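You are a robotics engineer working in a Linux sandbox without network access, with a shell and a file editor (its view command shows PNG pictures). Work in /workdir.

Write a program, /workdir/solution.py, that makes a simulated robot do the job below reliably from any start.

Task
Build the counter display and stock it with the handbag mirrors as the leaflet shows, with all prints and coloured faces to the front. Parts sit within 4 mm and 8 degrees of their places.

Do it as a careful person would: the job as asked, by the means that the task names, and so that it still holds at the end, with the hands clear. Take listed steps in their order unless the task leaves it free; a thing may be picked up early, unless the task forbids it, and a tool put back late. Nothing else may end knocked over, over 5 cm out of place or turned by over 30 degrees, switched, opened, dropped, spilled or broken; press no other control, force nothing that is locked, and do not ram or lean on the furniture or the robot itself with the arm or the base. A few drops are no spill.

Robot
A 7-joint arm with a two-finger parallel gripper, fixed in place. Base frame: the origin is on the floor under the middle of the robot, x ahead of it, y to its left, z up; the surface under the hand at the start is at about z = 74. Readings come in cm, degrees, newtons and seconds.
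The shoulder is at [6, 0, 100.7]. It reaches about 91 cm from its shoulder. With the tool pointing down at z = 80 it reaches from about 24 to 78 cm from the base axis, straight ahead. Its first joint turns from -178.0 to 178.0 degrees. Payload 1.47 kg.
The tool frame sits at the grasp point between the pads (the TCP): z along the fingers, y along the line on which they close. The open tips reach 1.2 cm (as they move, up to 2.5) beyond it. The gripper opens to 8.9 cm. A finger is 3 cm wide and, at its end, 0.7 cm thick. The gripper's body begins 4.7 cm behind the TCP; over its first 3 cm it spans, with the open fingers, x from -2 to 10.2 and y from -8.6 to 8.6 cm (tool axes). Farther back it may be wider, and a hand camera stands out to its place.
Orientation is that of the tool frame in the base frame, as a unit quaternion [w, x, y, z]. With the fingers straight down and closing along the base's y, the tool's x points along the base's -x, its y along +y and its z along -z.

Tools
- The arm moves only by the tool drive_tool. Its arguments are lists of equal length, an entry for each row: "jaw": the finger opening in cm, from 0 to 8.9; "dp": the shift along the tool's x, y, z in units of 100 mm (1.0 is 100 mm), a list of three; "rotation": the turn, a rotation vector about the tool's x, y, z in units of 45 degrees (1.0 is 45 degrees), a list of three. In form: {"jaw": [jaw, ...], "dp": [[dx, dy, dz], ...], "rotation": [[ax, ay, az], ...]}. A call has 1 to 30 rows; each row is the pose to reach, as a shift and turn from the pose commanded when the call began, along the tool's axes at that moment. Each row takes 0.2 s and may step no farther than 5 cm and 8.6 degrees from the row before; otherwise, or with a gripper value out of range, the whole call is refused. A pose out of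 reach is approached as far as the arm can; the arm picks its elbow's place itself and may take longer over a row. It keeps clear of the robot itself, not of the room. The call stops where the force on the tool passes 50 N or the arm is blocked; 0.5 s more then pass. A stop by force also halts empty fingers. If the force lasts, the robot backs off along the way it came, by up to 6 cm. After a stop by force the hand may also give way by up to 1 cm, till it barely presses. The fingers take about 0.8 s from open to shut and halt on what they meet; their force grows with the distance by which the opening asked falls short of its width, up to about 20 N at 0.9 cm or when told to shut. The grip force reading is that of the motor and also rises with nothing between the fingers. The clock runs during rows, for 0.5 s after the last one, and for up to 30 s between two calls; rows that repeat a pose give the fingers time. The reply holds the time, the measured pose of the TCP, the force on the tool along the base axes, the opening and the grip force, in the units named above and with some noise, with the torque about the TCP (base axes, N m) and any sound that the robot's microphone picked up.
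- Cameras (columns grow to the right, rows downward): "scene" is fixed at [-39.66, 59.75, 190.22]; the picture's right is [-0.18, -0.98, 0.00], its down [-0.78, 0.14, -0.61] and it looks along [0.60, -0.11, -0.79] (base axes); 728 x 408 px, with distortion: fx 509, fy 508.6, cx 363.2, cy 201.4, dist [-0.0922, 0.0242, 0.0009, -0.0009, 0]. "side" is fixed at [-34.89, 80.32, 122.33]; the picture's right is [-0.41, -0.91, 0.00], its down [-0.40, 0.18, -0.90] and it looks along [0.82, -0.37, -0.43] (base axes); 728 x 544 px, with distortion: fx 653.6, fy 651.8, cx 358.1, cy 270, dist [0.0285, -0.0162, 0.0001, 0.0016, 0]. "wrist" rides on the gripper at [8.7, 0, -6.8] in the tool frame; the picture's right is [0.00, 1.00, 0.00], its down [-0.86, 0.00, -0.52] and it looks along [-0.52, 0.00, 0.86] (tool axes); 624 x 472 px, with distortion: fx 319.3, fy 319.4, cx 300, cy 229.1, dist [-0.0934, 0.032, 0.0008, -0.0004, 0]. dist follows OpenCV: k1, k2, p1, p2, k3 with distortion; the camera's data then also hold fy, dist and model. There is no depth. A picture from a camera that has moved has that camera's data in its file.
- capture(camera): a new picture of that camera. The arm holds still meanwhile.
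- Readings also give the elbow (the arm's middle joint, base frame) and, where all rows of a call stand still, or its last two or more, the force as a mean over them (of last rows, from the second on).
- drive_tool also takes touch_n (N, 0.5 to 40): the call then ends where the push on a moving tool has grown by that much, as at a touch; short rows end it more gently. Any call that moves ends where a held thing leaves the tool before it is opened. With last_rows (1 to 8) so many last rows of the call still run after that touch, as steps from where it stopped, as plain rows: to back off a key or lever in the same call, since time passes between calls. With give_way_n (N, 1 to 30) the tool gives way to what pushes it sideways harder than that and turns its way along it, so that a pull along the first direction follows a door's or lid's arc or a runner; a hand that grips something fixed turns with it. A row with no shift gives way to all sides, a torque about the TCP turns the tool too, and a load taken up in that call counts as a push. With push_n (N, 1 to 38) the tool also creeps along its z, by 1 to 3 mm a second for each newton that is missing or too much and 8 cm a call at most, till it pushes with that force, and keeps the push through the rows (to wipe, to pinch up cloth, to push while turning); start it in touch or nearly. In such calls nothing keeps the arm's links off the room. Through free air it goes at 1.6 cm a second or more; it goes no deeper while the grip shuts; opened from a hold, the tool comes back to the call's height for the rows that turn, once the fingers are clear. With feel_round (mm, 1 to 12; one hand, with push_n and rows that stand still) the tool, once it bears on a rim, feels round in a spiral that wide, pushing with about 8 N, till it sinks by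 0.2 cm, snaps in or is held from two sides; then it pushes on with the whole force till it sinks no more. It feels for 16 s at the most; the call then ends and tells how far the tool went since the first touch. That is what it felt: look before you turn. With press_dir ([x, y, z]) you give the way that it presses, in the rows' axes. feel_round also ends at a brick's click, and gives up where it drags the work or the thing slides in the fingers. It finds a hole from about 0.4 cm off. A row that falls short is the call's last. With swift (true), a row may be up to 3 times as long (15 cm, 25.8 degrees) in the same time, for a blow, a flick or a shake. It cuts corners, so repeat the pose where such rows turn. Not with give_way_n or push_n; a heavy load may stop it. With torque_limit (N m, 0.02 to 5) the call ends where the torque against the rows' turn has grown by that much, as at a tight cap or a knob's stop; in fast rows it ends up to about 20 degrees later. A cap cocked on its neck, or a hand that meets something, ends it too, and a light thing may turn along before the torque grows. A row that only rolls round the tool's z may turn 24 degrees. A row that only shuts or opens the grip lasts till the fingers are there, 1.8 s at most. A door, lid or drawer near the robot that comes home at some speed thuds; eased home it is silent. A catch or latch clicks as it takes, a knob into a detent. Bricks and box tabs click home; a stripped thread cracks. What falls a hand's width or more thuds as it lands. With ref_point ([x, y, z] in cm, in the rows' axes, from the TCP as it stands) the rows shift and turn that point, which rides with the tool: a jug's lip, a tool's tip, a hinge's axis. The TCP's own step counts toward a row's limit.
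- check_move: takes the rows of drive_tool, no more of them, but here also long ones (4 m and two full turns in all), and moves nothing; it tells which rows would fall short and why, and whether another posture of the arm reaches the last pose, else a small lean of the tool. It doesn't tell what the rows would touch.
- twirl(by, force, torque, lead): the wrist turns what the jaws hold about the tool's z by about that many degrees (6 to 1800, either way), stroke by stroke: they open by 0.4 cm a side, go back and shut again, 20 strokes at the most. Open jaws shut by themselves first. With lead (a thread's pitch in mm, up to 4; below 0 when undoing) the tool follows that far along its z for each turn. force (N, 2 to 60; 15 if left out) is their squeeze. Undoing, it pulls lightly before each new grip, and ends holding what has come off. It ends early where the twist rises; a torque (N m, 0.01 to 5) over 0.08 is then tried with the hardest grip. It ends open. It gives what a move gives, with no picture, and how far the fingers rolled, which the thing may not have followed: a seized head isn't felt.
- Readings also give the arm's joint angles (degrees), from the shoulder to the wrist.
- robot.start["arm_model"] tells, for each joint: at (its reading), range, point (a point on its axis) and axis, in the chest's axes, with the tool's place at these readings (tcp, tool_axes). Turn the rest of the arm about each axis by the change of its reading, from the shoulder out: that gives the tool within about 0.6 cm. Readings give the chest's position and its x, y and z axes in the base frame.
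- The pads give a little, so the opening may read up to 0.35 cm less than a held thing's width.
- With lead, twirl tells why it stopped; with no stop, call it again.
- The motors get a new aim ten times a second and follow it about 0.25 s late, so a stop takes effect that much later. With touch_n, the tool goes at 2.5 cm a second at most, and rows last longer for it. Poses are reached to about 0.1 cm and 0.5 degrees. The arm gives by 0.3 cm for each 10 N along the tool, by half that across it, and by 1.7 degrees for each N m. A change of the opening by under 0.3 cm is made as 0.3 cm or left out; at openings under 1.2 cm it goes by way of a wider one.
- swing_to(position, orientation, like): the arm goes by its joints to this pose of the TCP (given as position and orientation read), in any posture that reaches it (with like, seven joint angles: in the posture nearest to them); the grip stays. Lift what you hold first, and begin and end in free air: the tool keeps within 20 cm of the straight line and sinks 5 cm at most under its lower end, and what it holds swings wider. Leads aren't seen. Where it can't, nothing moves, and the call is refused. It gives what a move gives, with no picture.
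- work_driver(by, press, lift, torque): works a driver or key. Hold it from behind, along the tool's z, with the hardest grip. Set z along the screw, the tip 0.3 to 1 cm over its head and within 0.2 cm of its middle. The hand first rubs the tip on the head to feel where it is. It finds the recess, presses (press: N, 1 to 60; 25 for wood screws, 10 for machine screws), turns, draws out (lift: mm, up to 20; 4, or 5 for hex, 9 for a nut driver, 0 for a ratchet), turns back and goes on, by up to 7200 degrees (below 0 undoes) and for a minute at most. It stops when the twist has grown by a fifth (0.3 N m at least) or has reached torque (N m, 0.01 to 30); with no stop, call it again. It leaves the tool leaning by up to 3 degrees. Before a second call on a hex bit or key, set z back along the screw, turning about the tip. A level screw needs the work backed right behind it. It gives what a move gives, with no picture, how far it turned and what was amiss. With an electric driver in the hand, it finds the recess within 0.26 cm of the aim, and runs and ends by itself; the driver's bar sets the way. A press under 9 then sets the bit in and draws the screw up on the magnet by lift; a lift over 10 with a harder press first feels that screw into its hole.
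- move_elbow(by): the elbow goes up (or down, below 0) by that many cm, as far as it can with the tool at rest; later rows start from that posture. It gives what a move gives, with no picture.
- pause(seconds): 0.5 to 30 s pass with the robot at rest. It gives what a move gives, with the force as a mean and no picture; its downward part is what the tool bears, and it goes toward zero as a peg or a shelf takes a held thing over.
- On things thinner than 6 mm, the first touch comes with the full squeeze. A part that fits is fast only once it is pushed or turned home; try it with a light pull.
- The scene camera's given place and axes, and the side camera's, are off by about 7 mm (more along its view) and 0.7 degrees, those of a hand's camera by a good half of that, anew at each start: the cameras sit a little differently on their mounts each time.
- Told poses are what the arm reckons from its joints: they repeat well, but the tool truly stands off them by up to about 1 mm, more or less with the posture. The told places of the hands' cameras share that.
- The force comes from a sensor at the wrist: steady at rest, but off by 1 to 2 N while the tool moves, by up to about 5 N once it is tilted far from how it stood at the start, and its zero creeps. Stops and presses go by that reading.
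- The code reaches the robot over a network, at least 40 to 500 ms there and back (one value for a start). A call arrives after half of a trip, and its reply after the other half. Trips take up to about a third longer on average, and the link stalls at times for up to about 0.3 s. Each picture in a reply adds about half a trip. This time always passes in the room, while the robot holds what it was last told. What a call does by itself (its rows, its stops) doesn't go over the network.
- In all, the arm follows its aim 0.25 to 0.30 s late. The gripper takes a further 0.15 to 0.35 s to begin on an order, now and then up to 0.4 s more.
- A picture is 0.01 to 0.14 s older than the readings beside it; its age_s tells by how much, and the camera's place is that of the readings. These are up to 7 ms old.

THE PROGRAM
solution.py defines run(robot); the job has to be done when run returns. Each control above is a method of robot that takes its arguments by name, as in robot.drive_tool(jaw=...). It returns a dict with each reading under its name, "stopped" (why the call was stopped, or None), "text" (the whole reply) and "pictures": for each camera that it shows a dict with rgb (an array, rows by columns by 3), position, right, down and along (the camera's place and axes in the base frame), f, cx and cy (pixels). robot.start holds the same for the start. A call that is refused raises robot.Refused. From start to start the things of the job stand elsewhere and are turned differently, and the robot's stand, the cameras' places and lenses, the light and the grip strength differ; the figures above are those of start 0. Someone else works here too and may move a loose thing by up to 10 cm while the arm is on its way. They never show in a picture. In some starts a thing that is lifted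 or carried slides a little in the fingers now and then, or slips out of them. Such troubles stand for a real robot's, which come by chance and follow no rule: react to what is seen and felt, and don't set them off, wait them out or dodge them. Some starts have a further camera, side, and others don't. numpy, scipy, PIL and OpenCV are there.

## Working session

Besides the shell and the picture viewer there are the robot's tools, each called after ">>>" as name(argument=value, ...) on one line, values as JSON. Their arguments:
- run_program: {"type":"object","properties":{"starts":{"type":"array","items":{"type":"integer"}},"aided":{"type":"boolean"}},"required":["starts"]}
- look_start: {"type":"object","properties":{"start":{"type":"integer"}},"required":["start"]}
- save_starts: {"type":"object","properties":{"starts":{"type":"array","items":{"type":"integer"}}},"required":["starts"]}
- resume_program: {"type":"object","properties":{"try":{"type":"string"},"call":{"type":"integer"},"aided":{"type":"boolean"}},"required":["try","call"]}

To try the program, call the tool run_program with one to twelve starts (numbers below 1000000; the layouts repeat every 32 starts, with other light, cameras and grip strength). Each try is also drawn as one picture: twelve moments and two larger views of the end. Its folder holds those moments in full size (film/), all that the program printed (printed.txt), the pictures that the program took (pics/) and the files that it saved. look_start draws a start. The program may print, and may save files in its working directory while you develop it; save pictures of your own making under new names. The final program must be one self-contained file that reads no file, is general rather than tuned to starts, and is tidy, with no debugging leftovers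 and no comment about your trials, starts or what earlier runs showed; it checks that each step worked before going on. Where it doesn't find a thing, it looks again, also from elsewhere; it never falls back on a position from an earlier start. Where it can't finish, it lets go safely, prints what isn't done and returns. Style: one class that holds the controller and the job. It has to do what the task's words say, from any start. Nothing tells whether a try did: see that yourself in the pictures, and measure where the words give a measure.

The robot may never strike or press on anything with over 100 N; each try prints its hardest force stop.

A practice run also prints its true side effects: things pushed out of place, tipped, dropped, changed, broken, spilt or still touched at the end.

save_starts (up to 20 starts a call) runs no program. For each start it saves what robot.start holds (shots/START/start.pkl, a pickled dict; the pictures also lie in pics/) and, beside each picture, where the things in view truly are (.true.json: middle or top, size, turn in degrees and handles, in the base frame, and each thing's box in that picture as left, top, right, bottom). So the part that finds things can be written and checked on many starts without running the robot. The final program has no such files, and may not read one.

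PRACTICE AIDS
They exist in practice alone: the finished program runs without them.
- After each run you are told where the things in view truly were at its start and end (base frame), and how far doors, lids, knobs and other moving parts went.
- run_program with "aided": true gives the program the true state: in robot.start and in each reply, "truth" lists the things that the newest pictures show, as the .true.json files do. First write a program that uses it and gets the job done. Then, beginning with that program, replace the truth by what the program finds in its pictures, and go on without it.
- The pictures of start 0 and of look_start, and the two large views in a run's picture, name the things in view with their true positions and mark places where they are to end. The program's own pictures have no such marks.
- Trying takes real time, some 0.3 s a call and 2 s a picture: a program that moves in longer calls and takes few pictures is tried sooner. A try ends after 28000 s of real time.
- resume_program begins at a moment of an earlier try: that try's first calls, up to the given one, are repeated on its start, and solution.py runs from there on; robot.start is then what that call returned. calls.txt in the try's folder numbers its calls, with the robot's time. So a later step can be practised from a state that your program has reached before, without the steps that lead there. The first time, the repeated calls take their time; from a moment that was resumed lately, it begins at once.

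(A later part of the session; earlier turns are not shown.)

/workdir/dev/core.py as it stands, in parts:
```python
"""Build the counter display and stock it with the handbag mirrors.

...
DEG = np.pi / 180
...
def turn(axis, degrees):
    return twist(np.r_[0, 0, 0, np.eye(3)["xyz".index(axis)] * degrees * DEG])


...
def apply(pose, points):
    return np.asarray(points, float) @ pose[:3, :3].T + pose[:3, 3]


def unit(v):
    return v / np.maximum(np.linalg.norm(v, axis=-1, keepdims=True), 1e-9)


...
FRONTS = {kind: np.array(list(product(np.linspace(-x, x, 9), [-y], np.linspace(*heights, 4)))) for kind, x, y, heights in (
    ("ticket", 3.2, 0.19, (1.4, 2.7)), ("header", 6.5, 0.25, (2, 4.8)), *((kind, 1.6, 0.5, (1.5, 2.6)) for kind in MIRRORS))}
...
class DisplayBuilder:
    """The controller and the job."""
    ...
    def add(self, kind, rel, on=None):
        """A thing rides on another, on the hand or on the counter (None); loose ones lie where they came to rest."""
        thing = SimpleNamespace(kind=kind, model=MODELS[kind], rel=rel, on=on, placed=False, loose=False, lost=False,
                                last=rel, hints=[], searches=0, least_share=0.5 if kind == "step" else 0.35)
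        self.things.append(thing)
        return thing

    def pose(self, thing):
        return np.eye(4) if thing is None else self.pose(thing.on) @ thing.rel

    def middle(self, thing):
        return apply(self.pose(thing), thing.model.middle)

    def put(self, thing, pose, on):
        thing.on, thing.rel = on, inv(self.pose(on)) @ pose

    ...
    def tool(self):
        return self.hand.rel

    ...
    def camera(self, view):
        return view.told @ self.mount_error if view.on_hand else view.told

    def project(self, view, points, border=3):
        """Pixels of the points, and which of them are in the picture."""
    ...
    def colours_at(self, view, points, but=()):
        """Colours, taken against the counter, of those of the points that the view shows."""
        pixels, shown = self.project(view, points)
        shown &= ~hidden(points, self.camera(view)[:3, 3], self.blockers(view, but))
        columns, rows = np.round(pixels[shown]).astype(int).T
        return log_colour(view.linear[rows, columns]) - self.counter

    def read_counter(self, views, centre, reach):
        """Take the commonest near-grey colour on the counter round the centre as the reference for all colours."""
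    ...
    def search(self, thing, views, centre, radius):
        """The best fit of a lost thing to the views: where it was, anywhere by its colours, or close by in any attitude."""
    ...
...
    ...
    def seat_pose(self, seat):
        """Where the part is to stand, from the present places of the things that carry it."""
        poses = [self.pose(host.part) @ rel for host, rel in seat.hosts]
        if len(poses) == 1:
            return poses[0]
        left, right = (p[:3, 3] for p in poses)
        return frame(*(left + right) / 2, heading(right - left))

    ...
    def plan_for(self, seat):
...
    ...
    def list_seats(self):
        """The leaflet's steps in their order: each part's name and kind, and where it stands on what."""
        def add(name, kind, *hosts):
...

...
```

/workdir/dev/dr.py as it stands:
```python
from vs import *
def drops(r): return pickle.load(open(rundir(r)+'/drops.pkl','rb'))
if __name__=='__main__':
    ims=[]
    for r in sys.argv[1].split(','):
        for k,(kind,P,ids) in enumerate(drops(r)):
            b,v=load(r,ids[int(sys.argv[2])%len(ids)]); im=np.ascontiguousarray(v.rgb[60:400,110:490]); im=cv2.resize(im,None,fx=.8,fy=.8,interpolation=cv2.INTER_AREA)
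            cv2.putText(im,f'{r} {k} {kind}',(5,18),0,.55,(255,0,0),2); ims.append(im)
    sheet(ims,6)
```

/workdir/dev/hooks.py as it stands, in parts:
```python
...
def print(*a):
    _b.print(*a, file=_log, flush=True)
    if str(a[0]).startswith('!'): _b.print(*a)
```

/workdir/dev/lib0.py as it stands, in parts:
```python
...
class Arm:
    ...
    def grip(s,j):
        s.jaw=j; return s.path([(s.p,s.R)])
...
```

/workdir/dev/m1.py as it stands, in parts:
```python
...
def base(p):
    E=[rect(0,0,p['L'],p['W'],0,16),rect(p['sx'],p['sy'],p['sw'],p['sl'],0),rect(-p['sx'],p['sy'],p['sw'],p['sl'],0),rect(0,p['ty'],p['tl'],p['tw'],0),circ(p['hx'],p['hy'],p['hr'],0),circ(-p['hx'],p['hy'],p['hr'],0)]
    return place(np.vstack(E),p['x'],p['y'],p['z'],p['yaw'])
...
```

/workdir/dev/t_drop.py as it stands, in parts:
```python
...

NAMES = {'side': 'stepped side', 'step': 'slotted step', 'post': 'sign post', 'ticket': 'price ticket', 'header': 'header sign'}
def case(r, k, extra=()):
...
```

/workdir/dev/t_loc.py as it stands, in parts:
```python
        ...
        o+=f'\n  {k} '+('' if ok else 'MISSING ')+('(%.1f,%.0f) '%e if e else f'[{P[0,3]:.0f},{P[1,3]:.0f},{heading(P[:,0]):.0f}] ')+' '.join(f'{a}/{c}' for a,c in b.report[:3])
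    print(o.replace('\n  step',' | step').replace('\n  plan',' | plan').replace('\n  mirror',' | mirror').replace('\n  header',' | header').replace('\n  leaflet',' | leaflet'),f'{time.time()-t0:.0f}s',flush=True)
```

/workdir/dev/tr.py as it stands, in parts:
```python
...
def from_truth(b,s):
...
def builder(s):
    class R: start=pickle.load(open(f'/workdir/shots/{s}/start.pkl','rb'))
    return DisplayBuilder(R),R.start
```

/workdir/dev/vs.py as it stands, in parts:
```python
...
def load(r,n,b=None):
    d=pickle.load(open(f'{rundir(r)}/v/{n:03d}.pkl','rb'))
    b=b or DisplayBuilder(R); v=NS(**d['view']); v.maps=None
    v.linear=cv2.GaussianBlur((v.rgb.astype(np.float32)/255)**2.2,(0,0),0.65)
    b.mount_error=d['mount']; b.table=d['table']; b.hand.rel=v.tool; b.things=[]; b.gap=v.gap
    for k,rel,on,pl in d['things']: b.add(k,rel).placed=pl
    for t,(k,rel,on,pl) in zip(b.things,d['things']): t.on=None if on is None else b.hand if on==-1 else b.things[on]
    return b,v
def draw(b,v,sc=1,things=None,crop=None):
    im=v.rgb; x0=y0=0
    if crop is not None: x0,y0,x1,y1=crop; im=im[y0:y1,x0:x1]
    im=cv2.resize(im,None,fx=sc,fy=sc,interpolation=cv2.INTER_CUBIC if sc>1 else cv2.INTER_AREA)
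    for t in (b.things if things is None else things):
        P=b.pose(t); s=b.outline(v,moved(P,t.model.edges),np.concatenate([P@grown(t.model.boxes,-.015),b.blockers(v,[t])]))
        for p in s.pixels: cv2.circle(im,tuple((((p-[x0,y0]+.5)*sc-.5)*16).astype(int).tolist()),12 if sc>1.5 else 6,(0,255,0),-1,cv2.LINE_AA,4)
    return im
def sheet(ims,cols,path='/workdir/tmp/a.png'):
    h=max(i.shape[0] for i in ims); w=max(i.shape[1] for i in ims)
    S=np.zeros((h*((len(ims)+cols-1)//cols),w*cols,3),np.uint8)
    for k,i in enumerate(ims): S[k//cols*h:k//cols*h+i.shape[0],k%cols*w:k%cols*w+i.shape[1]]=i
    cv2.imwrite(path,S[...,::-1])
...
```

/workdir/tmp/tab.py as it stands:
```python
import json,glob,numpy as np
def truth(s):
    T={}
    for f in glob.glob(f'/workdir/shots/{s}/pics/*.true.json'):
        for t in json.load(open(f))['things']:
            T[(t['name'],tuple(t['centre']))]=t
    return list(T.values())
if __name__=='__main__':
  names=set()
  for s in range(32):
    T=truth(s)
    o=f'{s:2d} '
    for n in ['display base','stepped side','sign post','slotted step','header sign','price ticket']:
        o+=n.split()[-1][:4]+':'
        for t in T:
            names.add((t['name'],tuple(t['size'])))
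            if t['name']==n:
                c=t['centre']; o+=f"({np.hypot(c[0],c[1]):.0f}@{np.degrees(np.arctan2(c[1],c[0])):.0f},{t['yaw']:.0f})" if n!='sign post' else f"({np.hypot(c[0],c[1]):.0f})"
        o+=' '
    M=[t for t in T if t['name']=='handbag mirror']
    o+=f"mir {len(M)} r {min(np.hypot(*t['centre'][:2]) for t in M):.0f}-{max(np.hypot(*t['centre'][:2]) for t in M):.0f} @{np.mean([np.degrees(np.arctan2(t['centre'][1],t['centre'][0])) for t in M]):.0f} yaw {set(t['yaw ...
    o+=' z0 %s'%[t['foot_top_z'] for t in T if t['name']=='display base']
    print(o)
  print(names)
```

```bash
        return max((self.fit_guess(thing, views, *guess) for guess in guesses), key=lambda fit: fit.weight)

    def right_way_round(self, thing, views):
        """Of the thing's pose and its half turns, the fit that agrees best with edges, faces and how it stood before."""
        middle = frame(*thing.model.middle)
        flips = [middle @ turn(axis, 180) @ inv(middle) for axis in ("zxy" if thing.kind in GRIPS else "z")]
        fits = [self.fit_guess(thing, views, thing.rel @ flip, (0.2, 0.2, 0.2, 1.5, 1.5, 1.5)) for flip in [np.eye(4)] + flips]
        habit = 0.1 if thing.kind in ("ticket", "header", "mirror rack") else 0.01
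        back = "mirror" if thing.kind in MIRRORS else "blank"

        def merit(fit):
            score = fit.weight / max(1, *(f.weight for f in fits))
            score += habit * (np.trace(fit.pose[:3, :3].T @ thing.last[:3, :3]) + fit.pose[2, 2])
            for pose, due in ((fit.pose, thing.kind), (fit.pose @ flips[0], back)) if thing.kind in FRONTS else ():
                face = self.face_at(thing, pose, views, (thing.kind, back))
                score += 0 if face is None else 0.3 if face == due else -0.3
            return score

        return max(fits, key=merit)

    def find(self, thing):
        """Look for a lost thing near its last place, then from other sides and farther off; whether it was found."""
        centre, ghost = np.r_[apply(thing.last, thing.model.middle)[:2], self.table + 1], thing.rel
        swing, thing.searches = 25 * thing.searches, thing.searches + 1
        if not self.held:
            self.set_jaw(8.9)
        self.take_reply(self.robot.pause(seconds=2))
        for radius, distance in ((12, 32), (22, 42), (WORKPLACE[1], None)):
            if distance is None:
                views = self.overview(range(swing - 70, 100, 30))
            else:
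                views = self.look_round(centre, distance, swing + 4 * (radius - 12))
            fit = self.search(thing, views, centre, radius)
            if fit.share > 0.35:
                thing.rel = fit.pose
                views = self.look_round(self.middle(thing), 20 + np.ptp(thing.model.hull, axis=0).max() / 2, swing - 30)
                thing.rel = self.search(thing, views, self.middle(thing), 2).pose
                fit = self.right_way_round(thing, views)
                if fit.count > 60 and fit.share > (0.4 if thing.kind == "mirror rack" else 0.53 - 0.03 * thing.searches):
                    self.take_as_found(thing, fit.pose)
                    return True
                thing.rel = ghost
        if thing.kind in GRIPS:
            thing.rel = NOWHERE
        print(f"The {thing.kind} is not to be found.")
        return False

    def take_as_found(self, thing, pose):
        if apart(pose, thing.last)[0] < 0.3:
            thing.least_share *= 0.75
        if thing.kind == "post":
            pose = pose @ turn("z", heading(pose[2, :2]) + 90)
        thing.rel, thing.lost, thing.loose = pose, False, thing.kind in GRIPS

    # ------------------------------------------------------------ planning a move

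    def seat_pose(self, seat):
        """Where the part is to stand, from the present places of the things that carry it."""
        poses = [self.pose(host.part) @ rel for host, rel in seat.hosts]
        if len(poses) == 1:
            return poses[0]
        left, right = (p[:3, 3] for p in poses)
        return frame(*(left + right) / 2, heading(right - left))

    def station(self, seat, spin, cost=0.0):
        """A place to set a part down; spin is the part's pose in the seat."""
        return SimpleNamespace(name=seat.name, seat=seat, spin=spin, pose=self.seat_pose(seat) @ spin, wider=0.0, cost=cost)

    def stances(self, part):
        """Stations at which a part can be gripped; a header on the counter may be tipped by the fingers."""
        tips = (0, -26, -18, -10, 10, 18, 26) if part.kind == "header" and part.on is None and part.rel[2, 2] > 0.9 else (0,)
        spins = [frame(y=-0.6 * np.sign(tip)) @ turn("x", tip) @ frame(y=0.6 * np.sign(tip)) for tip in tips]
        return [SimpleNamespace(name=id(part), seat=None, spin=spin, pose=self.pose(part) @ spin, wider=0.17 * abs(tip),
                                cost=bool(tip) + 0.05 * abs(tip)) for tip, spin in zip(tips, spins)]

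    def stopovers(self, part):
        """Stations at which a part can be left for a new grip: free slots of its rack, and free spots on the counter."""
        def seat(name, host, rel, depth):
            return SimpleNamespace(name=name, hosts=[(SimpleNamespace(part=host), rel)], depth=depth)

        stations, obstacles = [], self.obstacles([part])[:-1]
        for rack in self.of_kind(*CONTENTS):
            for k, (kind, rel) in enumerate(CONTENTS[rack.kind]):
                if GRIPS[kind] is GRIPS[part.kind] and not rack.lost and \
                        gap_between(rack.rel @ rel @ part.model.solid, self.obstacles([part, rack])[:-1]) > 0.2:
                    slot = seat(f"slot {k}", rack, rel, rack.model.hull[:, 2].max() - apply(rel, part.model.hull)[:, 2].min())
                    stations += [self.station(slot, turn("z", a), 1.0) for a in SYMMETRY.get(part.kind, (0, 180))]
        spots = self.random.dirichlet(np.full(len(self.area), 0.25), 300) @ self.area
        merit = np.array([gap_between(frame(*spot, self.table) @ box(-1, 1, -1, 1, 0, 20)[None], obstacles, 14) for spot in spots])
        merit -= 0.4 * np.maximum(np.abs(np.linalg.norm(spots - self.shoulder[:2], axis=1) - 48) - 6, 0)
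        for k in range(3):
            spot = spots[merit.argmax()]
            merit[np.linalg.norm(spots - spot, axis=1) < 10] = -np.inf
            ground = seat(f"spot {k}", None, frame(*spot, self.table), 0.0)
            for rest, yaw in product(RESTS[part.kind], range(0, 360, 30)):
                extent = np.ptp(apply(rest, part.model.hull), axis=0)
                station = self.station(ground, turn("z", yaw) @ rest, 0.5 * extent[2] / extent[:2].min())
                if gap_between(station.pose @ part.model.solid, obstacles) > 2:
                    stations.append(station)
        return stations

    def station_cost(self, part, station, grip, obstacles):
        """How hard it is to hold the part there with this grip, to come and go along the fingers, and to lift it."""
        tool, depth = station.pose @ grip.tool, DEPTH[part.kind]
        back, lifted = tool @ frame(z=-STANDOFF), frame(z=depth + 1.5) @ tool
        if part.loose and station.seat is None or station.seat is not None and station.seat.depth == 0:
            obstacles = frame(z=-0.2) @ obstacles
        room = min(self.clearance(between(tool, back, [0, 0.3, 0.6, 1]), obstacles, grip.opening + station.wider, []),
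                   self.clearance([tool, lifted, frame(z=depth + 4) @ tool], obstacles, grip.width, []))
        joints = self.posture(tool) if room > 0.02 else None
        if joints is None or any(self.inverse(pose, joints) is None for pose in (back, lifted)):
            return np.inf
        if self.link_clearance([joints], obstacles) < 0.5:
            return np.inf
        cost = 0.5 * self.strain(joints) + 0.25 / (room + 0.05) + 2 * max(0, 0.5 - room)
        if part.kind == "post" and station.seat is not None:
            cost += hidden(apply(station.pose, [[0, 0, depth + 0.3]]), (tool @ MOUNT)[:3, 3], obstacles)[0]
        return cost

    @staticmethod
    def cheapest_way(costs, handling, starts, goals, moves):
        """Total cost and (station, grip) pairs, two a move, from one of the first stations to one of the last."""
        count = len(costs)
        spent, ways, best = np.where(np.arange(count) < starts, 0, np.inf), [[]] * count, (np.inf, [])
        for _ in range(moves):
            taking = spent[:, None] + costs
            leaving = taking.min(0) + handling + costs
            sources, spent = taking.argmin(0), leaving.min(1)
            ways = [ways[sources[g]] + [(sources[g], g), (s, g)] for s, g in enumerate(leaving.argmin(1))]
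            goal = count - goals + spent[-goals:].argmin()
            best = min(best, (spent[goal], ways[goal]))
            spent = spent + 5
            spent[:starts] = spent[-goals:] = np.inf
        return best

    def plan_move(self, part, goals, stopovers=()):
        """The first move of the cheapest way to bring the part to one of the goals; or None.

        Each station's cost is guessed at first, and worked out only when it lies on the way that looks best.
        """
        grips, starts, obstacles = GRIPS[part.kind], self.stances(part), self.obstacles([part])
        stations = [*starts, *stopovers, *goals]
        poses = np.array([station.pose for station in stations])
        hands = [corners(grip.tool @ hand_boxes(grip.width)).reshape(-1, 3) for grip in grips]
        lowest = np.array([(poses[:, 2, :3] @ hand.T).min(1) for hand in hands]).T + poses[:, 2, 3:]
        upward = poses[:, 2, :3] @ np.array([grip.tool[:3, 2] for grip in grips]).T
        rough = 5 * (1 + upward) + [[s.cost + self.setbacks[s.name, id(g)] for g in grips] for s in stations]
        rough[(upward > 0.1) | (lowest < self.table - 0.2)] = np.inf
        costs, settled = rough + np.where(lowest < self.table + 0.3, 1.0, 0.15), np.zeros(rough.shape, bool)
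        if part is self.held:
            costs[0], settled[0] = [0 if grip is self.grip else np.inf for grip in grips], True
        handling = np.array([grip.cost for grip in grips])
        for _ in range(4000):
            total, way = self.cheapest_way(costs, handling, len(starts), len(goals), 4 if stopovers else 1)
            if total == np.inf:
                break
            unsettled = [pair for pair in way if not settled[pair]]
            if not unsettled:
                (start, g), (end, _) = way[:2]
                return SimpleNamespace(part=part, grip=grips[g], start=stations[start], end=stations[end], cost=total)
            for s, g in unsettled:
                costs[s, g], settled[s, g] = rough[s, g] + self.station_cost(part, stations[s], grips[g], obstacles), True
                if costs[s, g] == np.inf:
                    break
        return None

    def plan_for(self, seat):
        """The next move towards filling the seat: with the part in the hand, else with a loose one, else with any."""
        goals = [self.station(seat, turn("z", a)) for a in SYMMETRY.get(seat.kind, [0])]
        spare = [self.held] if self.held else self.spare(seat.kind)
        first = [part for part in spare if part.loose and self.setbacks[id(part), seat.name] < 4]
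        for parts in (first, [part for part in spare if not any(part is f for f in first)]):
            moves = [move for part in parts if (move := self.plan_move(part, goals))]
            if not any(move.cost < 10 for move in moves):
                moves += [move for part in parts if (move := self.plan_move(part, goals, self.stopovers(part)))]
            if moves:
                return min(moves, key=lambda move: move.cost)
        raise Trouble(f"there is no way to bring a {seat.kind}")

    def spare(self, kind):
        return [t for t in self.known() if t.kind == kind and not t.placed]

    # ------------------------------------------------------------ taking and placing

    def pick(self, move):
        """Take the part as planned and lift it out."""
        part, grip, opening = move.part, move.grip, move.grip.opening + move.start.wider

        def aim():
            self.track(part, self.snap())
            return self.pose(part) @ move.start.spin @ grip.tool

        self.set_jaw(opening)
        self.travel(move.start.pose @ grip.tool @ frame(z=-STANDOFF))
        goal = aim()
        self.glide(goal @ frame(z=-STANDOFF + 2))
        if not self.glide(goal, 0.5, touch_n=6) and apart(self.tool, goal)[0] > 0.3:
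            self.glide(goal @ frame(z=-STANDOFF))
            aim()
            raise Trouble(f"the fingers met something beside the {part.kind}")
        self.glide(aim(), 1.0)
        self.set_jaw(0)
        if abs(self.gap - grip.width) > min(0.5, 0.6 * grip.width):
            self.let_go(opening)
            self.lose(part, "was missed by the fingers")
        offset = untwist(inv(self.tool @ grip.pinch) @ self.pose(part) @ move.start.spin @ grip.tool @ grip.pinch)
        part.hints, taken = [self.pose(part), move.end.pose], self.aim
        part.on, part.rel = self.hand, grip.pinch @ twist(offset * [1, 0, 1, 0, 1, 0]) @ inv(grip.tool @ grip.pinch)
        self.grip, self.hold = grip, part.rel
        lifted = self.glide(frame(z=DEPTH[part.kind] + 1.5) @ self.aim, 0.6)
        view = self.snap()
        if part.loose:
            self.hold = self.fit([part], [view], (0.08, 0.08, 0.08, 0.5, 2, 0.7), grip.pinch).pose
        if not (lifted and self.check_hold(part, view)):
            self.glide(taken, 0.3, touch_n=5)
            self.put(part, self.pose(part), None)
            self.let_go(opening)
            self.lose(part, "did not come up as it should")

    def let_go(self, opening):
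        self.set_jaw(opening)
        self.glide(self.aim @ frame(z=-STANDOFF), 1.5)

    def insert(self, part, seat, spin):
        """Carry the part over its seat and lower it till it stands."""
        depth, hosts = seat.depth, [host.part for host, _ in seat.hosts if host.part is not None]

        def above(height):
            return self.seat_pose(seat) @ frame(z=height) @ spin @ inv(part.rel)

        def look():
            view = self.snap()
            for host in hosts[:1]:
                self.refresh(self.root(host), view)
            for host in hosts:
                if host.on is not None:
                    self.refine(host, view)
            self.check_hold(part, view)

        self.travel(above(depth + 5))
        look()
        self.glide(above(depth + 3.5))
        self.glide(above(depth + 0.7), 0.5, touch_n=8)
        for offset in SEARCH:
            look()
            if apart(self.tool, above(depth + 0.7))[1] > 0.45:
                self.glide(above(depth + 0.7), 0.5, touch_n=8)
            across = self.tool[:3, 1]
            miss = (self.seat_pose(seat) @ spin - self.pose(part))[:3, 3]
            miss += offset[0] * np.cross([0, 0, 1], across) + offset[1] * across
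            home = frame(*miss + (self.tool - self.aim)[:3, 3]) @ self.aim
            touched = not (self.glide(frame(z=depth + 0.4) @ home, 0.5, touch_n=8)
                           and self.glide(frame(z=-0.8) @ home, 0.1, touch_n=5))
            short = (self.pose(part) - self.seat_pose(seat) @ spin)[2, 3]
            if not hosts or touched and short < min(1.2, max(0.45 * depth, depth - 0.55)):
                return
            self.glide(above(depth + 0.7), 0.5)
        raise Trouble(f"the {part.kind} does not go in")

    def carrier(self, seat):
        return seat.hosts[0][0].part if len(seat.hosts) == 1 else self.base

    def set_down(self, move):
        """Set the held part down at the end of the move, and see that it stays there."""
        part, seat, spin = move.part, move.end.seat, move.end.spin
        part.hints = [part.hints[0], move.end.pose]
        self.insert(part, seat, spin)
        self.put(part, self.seat_pose(seat) @ spin, self.carrier(seat))
        part.loose = part.on is None
        self.let_go(move.grip.opening)
        self.track(part, self.snap())

    def claim(self, seat):
        """Count a part that stands in the seat as placed; whether there is one."""
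        for part in self.spare(seat.kind):
            offset = inv(self.seat_pose(seat)) @ self.pose(part)
            distance, angle = min((apart(turn("z", a), offset) for a in SYMMETRY.get(seat.kind, [0])), key=lambda d: d[1])
            if part is not self.held and distance < 0.35 and angle < 16 and offset[2, 2] > np.cos(6 * DEG):
                spin = turn("z", -heading(offset[:3, 0]) if seat.kind == "post" else 180 * (offset[0, 0] < 0))
                self.put(part, self.pose(part) @ spin, self.carrier(seat))
                seat.part, part.placed, part.loose = part, True, False
                return True
        return False

    def fill(self, seat):
        """Bring a part to the seat, starting afresh after each mishap from how things stand then."""
        mishaps = 0
        for _ in range(30):
            blamed = None
            try:
                if mishaps:
                    self.rise()
                for thing in [t for t in self.things if t.lost]:
                    needed = thing.kind not in GRIPS or thing.kind == seat.kind and not self.spare(seat.kind)
                    if thing.searches < (3 if needed else 1):
                        self.find(thing)
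                if self.base.lost or self.claim(seat) or mishaps > 12:
                    break
                move = self.plan_for(seat)
                if not self.held:
                    blamed = move.start
                    self.pick(move)
                blamed = move.end
                self.set_down(move)
            except (Trouble, self.robot.Refused) as trouble:
                print(f"{seat.name.capitalize()}: {trouble}.")
                mishaps += 1
                if blamed and not self.base.lost:
                    self.setbacks[blamed.name, id(move.grip)] += 12 if self.held else 2
                    self.setbacks[id(move.part), seat.name] += 1
        self.stow()

    def stow(self):
        """Put away a part that is still in the hand."""
        for _ in range(4):
            move = self.held and self.plan_move(self.held, self.stopovers(self.held))
            if not move:
                return
            try:
                self.rise()
                self.set_down(move)
            except (Trouble, self.robot.Refused):
                self.setbacks[move.end.name, id(move.grip)] += 12

    # ------------------------------------------------------------ the whole job

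    def list_seats(self):
        """The leaflet's steps in their order: each part's name and kind, and where it stands on what."""
        def add(name, kind, *hosts):
            self.seats.append(SimpleNamespace(name=name, kind=kind, hosts=hosts, depth=DEPTH[kind], part=None))
            return self.seats[-1]

        base, hands = SimpleNamespace(part=self.base), (("left", -1), ("right", 1))
        sides = [add(f"{name} side", "side", (base, frame(11.2 * s, 0, DECK + 0.1))) for name, s in hands]
        steps = {level: add(f"{level} step", "step", *[(side, frame(0, y, z)) for side in sides])
                 for level, (y, z) in zip(("bottom", "middle", "top"), LEDGES)}
        posts = [add(f"{name} post", "post", (base, frame(8.5 * s, 8, DECK - DEPTH["post"]))) for name, s in hands]
        add("price ticket", "ticket", (base, frame(0, -8.2, DECK - DEPTH["ticket"])))
        add("header sign", "header", *[(post, frame(z=16.3)) for post in posts])
        for level, colours in ROWS.items():
            for colour, x in zip(colours, (-6.7, 0, 6.7)):
                add(f"{colour} mirror of the {level} row", colour, (steps[level], frame(x, 0, 0.6)))

    def inspect(self):
        """Look the display over from all sides, and clear each seat whose part is not seen in it."""
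        views = self.look_round(apply(self.pose(self.base), [0, 0, 9]), 32)
        fit = self.fit(self.family(self.base), views, (0.2, 0.2, 0.1, 0.15, 0.15, 0.5))
        if fit.share < 0.35:
            self.lose(self.base, "is not where it was")
        self.base.rel = fit.pose
        for seat in self.seats:
            part = seat.part
            if part is not None and (part.kind in FRONTS):
                fit = self.fit([part], views, (0.1, 0.1, 0.1, 1, 1, 1))
                if fit.count > 60 and fit.share < 0.3:
                    seat.part, part.placed = None, False
                    self.lose(part, "is not in its place")

    def build(self):
        """Fill the seats in their order, and go over them again as long as the inspection finds fault."""
        for _ in range(3):
            for seat in self.seats:
                if seat.part is None and all(host.part for host, _ in seat.hosts) and not self.held:
                    self.fill(seat)
            try:
                if self.base.lost and not self.find(self.base):
                    return
                self.inspect()
                return
            except (Trouble, self.robot.Refused) as trouble:
                print(f"Inspection: {trouble}.")

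    def withdraw(self):
        """Take the hand up and away from the work."""
        try:
            self.rise()
            self.travel(frame(self.shoulder[0] + 32, 0, self.table + 42) @ downward(180))
        except (Trouble, self.robot.Refused) as trouble:
            print(f"Withdrawing: {trouble}.")

    def run(self):
        if self.survey():
            self.list_seats()
            self.build()
        self.withdraw()
        undone = [seat.name for seat in self.seats if seat.part is None] if self.seats else ["the whole display"]
        print(f"Not done: {', '.join(undone)}." if undone else "The display is built and stocked.")


def run(robot):
    DisplayBuilder(robot).run()
E
python3 tmp/edit1.py && cd dev && time python3 -c "
from core import *
print({k:len(v) for k,v in GRIPS.items()})" && wc -l core.py && python3 --version
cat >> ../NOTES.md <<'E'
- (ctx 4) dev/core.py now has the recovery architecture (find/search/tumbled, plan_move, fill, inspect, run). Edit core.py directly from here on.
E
```

```text
{'side': 222, 'step': 468, 'post': 240, 'ticket': 230, 'header': 136, 'yellow': 338, 'blue': 338, 'pink': 338}
1594 core.py
Python 3.13.15
real	0m0.969s
user	0m1.045s
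sys	0m0.048s
```

```bash
cd /workdir && cat > dev/t_plan.py <<'E'
"""planner on true layouts: cost per seat"""
from tr import *
import time
for s in eval(sys.argv[1]):
    b,_=builder(s); from_truth(b,s); o=f'{s:2d} '
    b.area=np.array([t.rel[:2,3] for t in b.things if t.on is None]); b.list_seats()
    t0=time.time()
    for seat in b.seats:
        try:
            p=b.plan_for(seat); part=p.part
            tilt=lambda T: np.degrees(np.arccos(-T[2,2])); A,B=p.start.pose@p.grip.tool,p.end.pose@p.grip.tool
            o+=f'{seat.kind[:2]}{p.cost:.1f}'+(f'[{(p.grip.tool@p.grip.pinch)[1,3]:.1f}]' if seat.kind=='side' else '')+(f'({tilt(A):.0f},{tilt(B):.0f})' if max(tilt(A),tilt(B))>25 else '')+(f'B{p.grip.cost:.0f}' if p.grip.cost>=1.5 else '')+('' if p.end.seat is seat else '>'+p.end.name)+' '
        except Trouble:
            part=[t for t in b.things if t.kind==seat.kind and not t.placed][0]; o+=f'{seat.kind[:2]}XXX '
        b.put(part,b.seat_pose(seat),b.base); part.placed=True; seat.part=part
    print(o,f'{time.time()-t0:.0f}s',flush=True)
E
cd dev && (python3 t_plan.py "range(0,16)" > ../tmp/p1.txt 2>&1 & python3 t_plan.py "range(16,32)" > ../tmp/p2.txt 2>&1; wait; cat ../tmp/p1.txt ../tmp/p2.txt)
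```

```text
 0 si0.3[3.7] si0.9[4.2] st1.0 st1.1 st1.1 po0.4 po1.6(30,30) ti2.1 he0.4 pi0.5 ye0.5 bl0.5 bl0.5 pi0.5 ye0.5 ye0.5 bl0.5 pi0.5  2s
 1 si0.3[3.7] si0.9[4.2] st1.0 st1.1 st1.1 po0.4 po0.8 ti2.1 he0.4 pi0.5 ye0.5 bl0.5 bl0.5 pi0.5 ye0.5 ye0.5 bl0.5 pi0.5  2s
 2 si0.3[3.7] si0.3[3.7] st1.0 st1.1 st1.1 po0.3 po0.4 ti2.1 he2.3 pi0.5 ye0.5 bl0.5 bl0.5 pi0.6 ye0.5 ye0.6 bl0.6 pi0.6  3s
 3 si0.3[3.7] si0.3[3.7] st1.0 st1.1 st1.1 po0.3 po0.2 ti2.2 he0.2 pi0.8 ye0.6 bl0.5 bl0.8 pi0.6 ye0.6 ye1.2 bl0.8 pi0.7  3s
 4 si0.3[3.7] si0.3[3.7] st1.0 st1.1 st1.1 po0.3 po0.4 ti2.1 he1.7 pi0.8 ye0.9 bl0.8 bl0.9 pi1.0 ye0.8 ye1.0 bl1.0 pi0.8  4s
 5 si0.3[3.7] si0.5[3.7] st1.0 st1.1 st1.1 po0.3 po0.2 ti2.1 he1.6(30,30) pi0.5 ye0.5 bl0.5 bl0.5 pi0.5 ye0.5 ye0.5 bl0.5 pi0.5  2s
 6 si0.3[3.7] si0.3[3.7] st1.0 st1.1 st1.5 po0.3 po0.2 ti2.1 he0.8 pi0.5 ye0.5 bl0.5 bl0.5 pi0.5 ye0.5 ye0.6 bl0.6 pi0.6  3s
 7 si0.3[3.7] si0.3[3.7] st1.0 st1.1 st1.1 po0.3 po0.2 ti2.1 he2.4 pi0.8 ye0.7 bl0.5 bl1.1 pi0.7 ye0.6 ye1.0 bl0.8 pi0.7  3s
 8 si0.4[3.7] si1.9[-3.6] st1.0 st1.1 st1.1 po0.3 po0.4 ti2.1 he0.1 pi0.5 ye0.5 bl0.5 bl0.5 pi0.5 ye0.5 ye0.5 bl0.5 pi0.5  2s
 9 si0.3[3.7] si0.3[3.7] st1.0 st1.1 st1.1 po0.3 po0.2 ti2.2 he0.1 pi0.9 ye0.8 bl0.6 bl0.9 pi0.8 ye0.6 ye1.1 bl1.0 pi0.8  4s
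10 si0.3[3.7] si0.3[3.7] st1.0 st1.1 st1.1 po0.3 po0.2 ti2.2 he0.3 pi0.7 ye0.6 bl0.5 bl0.8 pi0.6 ye0.5 ye0.9 bl0.7 pi0.7  3s
11 si0.3[3.7] si0.3[3.7] st1.0 st1.1 st1.1 po0.3 po0.4 ti2.1 he2.0 pi0.5 ye0.5 bl0.5 bl0.5 pi0.5 ye0.5 ye0.5 bl0.6 pi0.6  2s
12 si0.3[3.7] si0.4[3.7] st1.0 st1.1 st1.1 po0.3 po0.4 ti2.1 he0.2 pi0.5 ye0.5 bl0.5 bl0.5 pi0.5 ye0.5 ye0.5 bl0.5 pi0.5  2s
13 si0.3[3.7] si0.3[3.7] st1.0 st1.1 st1.1 po0.3 po0.2 ti2.1 he0.9 pi0.5 ye0.5 bl0.5 bl0.6 pi0.6 ye0.6 ye0.8 bl0.8 pi0.9  3s
14 si0.3[3.7] si0.3[3.7] st1.0 st1.1 st1.1 po0.3 po0.2 ti2.1 he0.2 pi0.5 ye0.5 bl0.5 bl0.5 pi0.5 ye0.5 ye0.5 bl0.5 pi0.5  2s
15 si0.3[3.7] si0.3[3.7] st1.0 st1.1 st1.1 po0.3 po0.2 ti2.1 he0.2 pi0.5 ye0.5 bl0.5 bl0.5 pi0.5 ye0.5 ye0.5 bl0.5 pi0.5  3s
16 si0.5[3.7] si0.3[3.7] st1.0 st1.1 st1.1 po0.3 po0.2 ti2.1 he0.1 pi0.5 ye0.5 bl0.5 bl0.5 pi0.5 ye0.5 ye0.6 bl0.5 pi0.5  2s
17 si0.3[3.7] si0.3[3.7] st1.0 st1.1 st1.1 po0.3 po0.4 ti2.1 he0.6 pi0.5 ye0.5 bl0.5 bl0.5 pi0.5 ye0.5 ye0.5 bl0.5 pi0.5  2s
18 si0.3[3.7] si0.3[3.7] st1.0 st1.1 st1.1 po0.3 po0.4 ti2.1 he0.9 pi0.9 ye0.8 bl0.7 bl1.0 pi0.8 ye0.8 ye0.9 bl0.8 pi0.7  3s
19 si0.3[3.7] si0.3[3.7] st1.0 st1.2 st1.9 po0.4 po0.8 ti2.1 he0.8 pi0.9 ye0.8 bl0.7 bl1.0 pi0.8 ye0.8 ye0.9 bl0.8 pi0.7  4s
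20 si0.3[3.7] si0.3[3.7] st1.0 st1.1 st1.1 po0.3 po0.4 ti2.1 he0.3 pi0.5 ye0.5 bl0.5 bl0.5 pi0.5 ye0.5 ye0.5 bl0.6 pi0.6  2s
21 si0.3[3.7] si0.3[3.7] st1.0 st1.1 st2.6 po0.3 po0.2 ti2.1 he0.1 pi0.5 ye0.5 bl0.5 bl0.5 pi0.5 ye0.5 ye0.5 bl0.5 pi0.5  4s
22 si0.3[3.7] si0.3[3.7] st1.0 st1.1 st1.1 po0.3 po0.4 ti2.1 he0.1 pi0.5 ye0.5 bl0.5 bl0.5 pi0.5 ye0.5 ye0.5 bl0.5 pi0.5  2s
23 si0.3[3.7] si0.3[3.7] st1.0 st1.1 st1.3 po0.3 po0.4 ti2.1 he0.1 pi0.5 ye0.5 bl0.5 bl0.5 pi0.5 ye0.5 ye0.5 bl0.5 pi0.5  2s
24 si0.5[3.7] si1.9[-3.6] st1.0 st1.1 st1.1 po0.5 po1.6(30,30) ti2.1 he0.2 pi0.5 ye0.5 bl0.5 bl0.5 pi0.5 ye0.5 ye0.5 bl0.5 pi0.5  3s
25 si0.3[3.7] si0.4[3.7] st1.0 st1.1 st1.1 po0.3 po0.4 ti2.5 he0.2 pi0.5 ye0.5 bl0.5 bl0.6 pi0.6 ye0.5 ye0.7 bl0.7 pi0.7  2s
26 si0.6[3.7] si1.9[-3.6] st1.0 st1.1 st1.1 po0.4 po0.8 ti2.1 he0.2 pi0.5 ye0.5 bl0.5 bl0.5 pi0.5 ye0.5 ye0.5 bl0.6 pi0.6  2s
27 si0.3[3.7] si0.3[3.7] st1.0 st1.1 st1.1 po0.3 po0.4 ti2.1 he0.1 pi0.5 ye0.5 bl0.5 bl0.5 pi0.5 ye0.5 ye0.5 bl0.5 pi0.5  2s
28 si0.3[3.7] si0.3[3.7] st1.0 st1.1 st1.1 po0.4 po0.8 ti2.2 he0.1 pi0.7 ye0.9 bl1.0 bl0.7 pi0.8 ye1.0 ye0.6 bl0.8 pi0.8  3s
29 si0.3[3.7] si0.9[4.2] st1.0 st1.1 st1.1 po0.4 po0.8 ti2.1 he0.2 pi0.6 ye0.7 bl0.8 bl0.6 pi0.7 ye0.8 ye0.5 bl0.7 pi0.7  2s
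30 si0.3[3.7] si0.3[3.7] st1.0 st1.1 st1.1 po0.3 po0.2 ti2.1 he0.1 pi0.5 ye0.5 bl0.5 bl0.6 pi0.5 ye0.7 ye1.0 bl0.8 pi0.7  3s
31 si0.5[3.7] si0.6[3.7] st1.0 st1.1 st1.1 po0.3 po0.2 ti2.1 he0.8 pi0.5 ye0.5 bl0.5 bl0.5 pi0.5 ye0.5 ye0.5 bl0.5 pi0.5  2s
```

```bash
cd /workdir && cat > dev/t_drop2.py <<'E'
"""finder of core on the drop data: t_drop2.py RUNS N"""
from dr import *
import time, os
NAMES = {'side': 'stepped side', 'step': 'slotted step', 'post': 'sign post', 'ticket': 'price ticket', 'header': 'header sign'}
ims=[]; OUT={}
for r in sys.argv[1].split(','):
    b=DisplayBuilder(R); O=[load(r,n,b)[1] for n in range(6)]; load(r,14,b); b.base=b.things[0]
    b.read_counter(O,np.array([55,5]),25); b.read_counter(O,b.base.rel[:2,3]+4*unit(b.base.rel[:2,3]),20); extra=[]
    for k,(kind,P,ids) in enumerate(drops(r)[:int(sys.argv[2])]):
        V=[load(r,n,b)[1] for n in ids]
        for kk,PP in extra: b.add(kk,PP)
        part=b.add(kind,P); part.lost=True; t0=time.time()
        f=b.search(part,V,b.middle(part),12); part.rel=f.pose; s0=f.share
        part.rel=b.search(part,V,b.middle(part),2).pose
        f=b.right_way_round(part,V); part.rel=f.pose; c=b.middle(part)
        T=[t for t in V[-1].truth if t['name']==NAMES.get(kind,'handbag mirror')]
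        t=min(T,key=lambda t:np.linalg.norm(t['centre']-c)) if T else dict(centre=c*0,tilt=-1)
        tint=''
        if kind in FRONTS:
            for nm,Q in (('F',f.pose),('B',f.pose@turn('z',180))):
                fa=[v for v in V if unit(b.camera(v)[:3,3]-Q[:3,3])@Q[:3,1]<-.2]
                if fa:
                    cs=np.vstack([b.colours_at(v,apply(Q,FRONTS[kind]),[part]) for v in fa])
                    if len(cs): tint+=f' {nm}{len(cs)}{cs.mean(0).round(2)}'
        print(r,k,kind,f'share {s0:.2f} {f.share:.2f} n {f.count} off {np.linalg.norm(t["centre"]-c):.2f} tilt {t["tilt"]} vs {np.arccos(part.rel[2,2])/DEG:.0f} fz {-part.rel[2,1]:.1f} {time.time()-t0:.0f}s'+tint,flush=True)
        OUT[r,k]=(f.share,f.pose)
        if f.share>.5: extra.append((kind,f.pose))
        v=V[1]; px=b.project(v,c[None])[0][0].astype(int); x0,y0=np.clip(px-100,0,[424,272])
        im=np.ascontiguousarray(draw(b,v,1.5,[part],(x0,y0,x0+200,y0+200))); cv2.putText(im,f'{r} {k} {kind} {f.share:.2f}',(5,18),0,.55,(255,0,0),2); ims.append(im)
tag=sys.argv[3]
sheet(ims,7,f'/workdir/tmp/{tag}.png'); pickle.dump(OUT,open(f'/workdir/tmp/{tag}.pkl','wb'))
E
cd dev && export OMP_NUM_THREADS=1 OPENBLAS_NUM_THREADS=1 && (python3 t_drop2.py 18_10,18_12 14 da > ../tmp/p1.txt 2>&1 & python3 t_drop2.py 18_13,18_14 14 db > ../tmp/p2.txt 2>&1; wait; cat ../tmp/p1.txt ../tmp/p2.txt)
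```

```text
18_10 0 yellow share 0.44 0.45 n 310 off 2.18 tilt 40 vs 89 fz 0.8 16s F144[-0.63  0.36 -1.22]
18_10 1 side share 0.89 0.89 n 720 off 0.14 tilt 0 vs 0 fz -0.0 19s
18_10 2 ticket share 0.94 0.95 n 624 off 0.09 tilt 90 vs 90 fz -1.0 17s B144[ 0.72 -0.07 -0.05]
18_10 3 pink share 0.75 0.74 n 434 off 0.10 tilt 90 vs 90 fz 1.0 15s F144[0.48 0.29 0.11]
18_10 4 post share 0.45 0.42 n 241 off 9.55 tilt 0 vs 88 fz -0.7 17s
18_10 5 step share 0.94 0.94 n 979 off 0.06 tilt 0 vs 0 fz -0.0 20s
18_10 6 blue share 0.80 0.81 n 432 off 0.13 tilt 38 vs 39 fz 0.6 15s F144[-0.34 -1.18  0.55]
18_10 7 header share 0.88 0.88 n 646 off 0.05 tilt 0 vs 0 fz -0.0 19s F72[-0.6   0.75  0.19]
18_10 8 side share 0.83 0.83 n 753 off 0.12 tilt 0 vs 0 fz -0.0 20s
18_10 9 post share 0.84 0.84 n 474 off 0.06 tilt 0 vs 0 fz -0.0 17s
18_10 10 step share 0.92 0.91 n 980 off 0.11 tilt 0 vs 0 fz -0.0 18s
18_10 11 pink share 0.69 0.62 n 454 off 0.16 tilt 90 vs 100 fz 1.0 14s F144[0.47 0.32 0.13]
18_10 12 yellow share 0.48 0.51 n 503 off 0.07 tilt 55 vs 72 fz 0.9 14s F144[ 0.07  0.11 -1.55]
18_10 13 blue share 0.82 0.82 n 444 off 0.15 tilt 99 vs 96 fz 1.0 13s F144[-0.25 -1.55  0.66]
18_12 0 yellow share 0.86 0.88 n 386 off 0.07 tilt 90 vs 91 fz -1.0 14s B144[-0.03  0.23 -0.51]
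18_12 1 side share 0.83 0.83 n 821 off 0.14 tilt 0 vs 0 fz -0.0 17s
18_12 2 ticket share 0.88 0.87 n 607 off 0.24 tilt 1 vs 8 fz -0.1 15s F36[-1.29  1.42 -0.42] B36[-1.63  0.51 -0.48]
18_12 3 pink share 0.58 0.49 n 388 off 7.76 tilt 0 vs 75 fz 1.0 14s F144[-0.5   0.37 -0.68]
18_12 4 post share 0.43 0.37 n 340 off 5.26 tilt 0 vs 172 fz 0.1 16s
18_12 5 blue share 0.56 0.56 n 335 off 0.20 tilt 63 vs 69 fz 0.9 15s F144[-0.44  0.36 -0.66]
18_12 6 header share 0.90 0.89 n 454 off 0.10 tilt 0 vs 1 fz -0.0 19s F36[-0.77  0.87  0.05] B36[-0.95  0.2  -0.31]
18_12 7 side share 0.82 0.82 n 785 off 0.16 tilt 6 vs 6 fz -0.1 20s
18_12 8 pink share 0.70 0.57 n 407 off 0.12 tilt 66 vs 69 fz 0.9 14s F144[-0.39  0.33 -0.62]
18_12 9 yellow share 0.82 0.83 n 510 off 8.47 tilt 63 vs 25 fz 0.4 14s F108[-0.58  0.46 -1.91]
18_12 10 blue share 0.54 0.48 n 438 off 0.24 tilt 67 vs 78 fz 1.0 14s F144[-0.45  0.33 -0.62]
18_13 0 yellow share 0.85 0.86 n 532 off 0.05 tilt 43 vs 43 fz 0.7 16s F144[-0.21  0.42 -1.82]
18_13 1 side share 0.86 0.87 n 717 off 0.24 tilt 107 vs 107 fz -0.0 18s
18_13 2 ticket share 0.95 0.95 n 621 off 0.03 tilt 7 vs 7 fz 0.0 17s F72[-0.98  1.4  -0.54] B36[-1.2   0.44 -0.5 ]
18_13 3 pink share 0.69 0.59 n 384 off 7.93 tilt 0 vs 66 fz 0.9 15s F144[-0.49  0.39 -0.69]
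18_13 4 post share 0.79 0.79 n 559 off 0.06 tilt 0 vs 0 fz -0.0 19s
18_13 5 step share 0.94 0.93 n 981 off 0.09 tilt 0 vs 0 fz -0.0 21s
18_13 6 blue share 0.61 0.71 n 366 off 0.05 tilt 62 vs 68 fz -0.9 15s B144[-0.57  0.41 -0.67]
18_13 7 header share 0.91 0.91 n 641 off 0.11 tilt 0 vs 0 fz -0.0 19s F72[-0.58  0.75  0.19]
18_13 8 side share 0.27 0.34 n 424 off 9.85 tilt 40 vs 86 fz 0.0 18s
18_13 9 post share 0.80 0.80 n 423 off 0.07 tilt 0 vs 0 fz -0.0 17s
18_13 10 step share 0.95 0.95 n 980 off 0.09 tilt 0 vs 0 fz -0.0 19s
18_13 11 pink share 0.81 0.80 n 461 off 0.08 tilt 108 vs 109 fz 0.9 14s F144[0.48 0.61 0.08]
18_13 12 yellow share 0.73 0.72 n 534 off 0.24 tilt 77 vs 76 fz 1.0 14s F144[ 0.23  0.26 -1.39]
18_13 13 blue share 0.41 0.46 n 265 off 1.46 tilt 108 vs 74 fz 0.8 13s F27[-1.52  0.09 -0.08]
18_14 0 yellow share 0.80 0.81 n 404 off 0.34 tilt 90 vs 89 fz -1.0 14s B144[ 0.42  0.18 -0.47]
18_14 1 side share 0.69 0.70 n 814 off 0.30 tilt 7 vs 7 fz -0.1 18s
18_14 2 pink share 0.29 0.30 n 291 off 11.30 tilt 64 vs 97 fz 0.9 14s F35[-0.71  0.32 -0.43]
18_14 3 post share 0.54 0.54 n 478 off 0.41 tilt 0 vs 2 fz -0.0 16s
18_14 4 step share 0.77 0.77 n 963 off 0.38 tilt 0 vs 0 fz 0.0 18s
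18_14 5 blue share 0.40 0.77 n 433 off 8.39 tilt 64 vs 35 fz 0.6 15s F144[-0.75 -1.29  0.58]
18_14 6 header share 0.68 0.67 n 642 off 0.56 tilt 0 vs 1 fz 0.0 19s F36[-0.98  0.67  0.11] B72[-0.32  0.1  -0.15]
18_14 7 side share 0.60 0.62 n 597 off 0.60 tilt 108 vs 105 fz 0.1 19s
18_14 8 post share 0.47 0.51 n 420 off 0.70 tilt 87 vs 89 fz 1.0 16s
18_14 9 step share 0.75 0.75 n 982 off 0.39 tilt 0 vs 0 fz 0.0 18s
18_14 10 pink share 0.70 0.64 n 434 off 9.44 tilt 64 vs 74 fz 1.0 14s F144[ 0.24  0.48 -0.01]
18_14 11 yellow share 0.76 0.80 n 429 off 0.29 tilt 90 vs 86 fz -1.0 14s B144[ 0.37  0.17 -0.36]
18_14 12 blue share 0.62 0.63 n 422 off 0.63 tilt 90 vs 83 fz 1.0 13s F144[ 0.36  0.19 -0.47]
```

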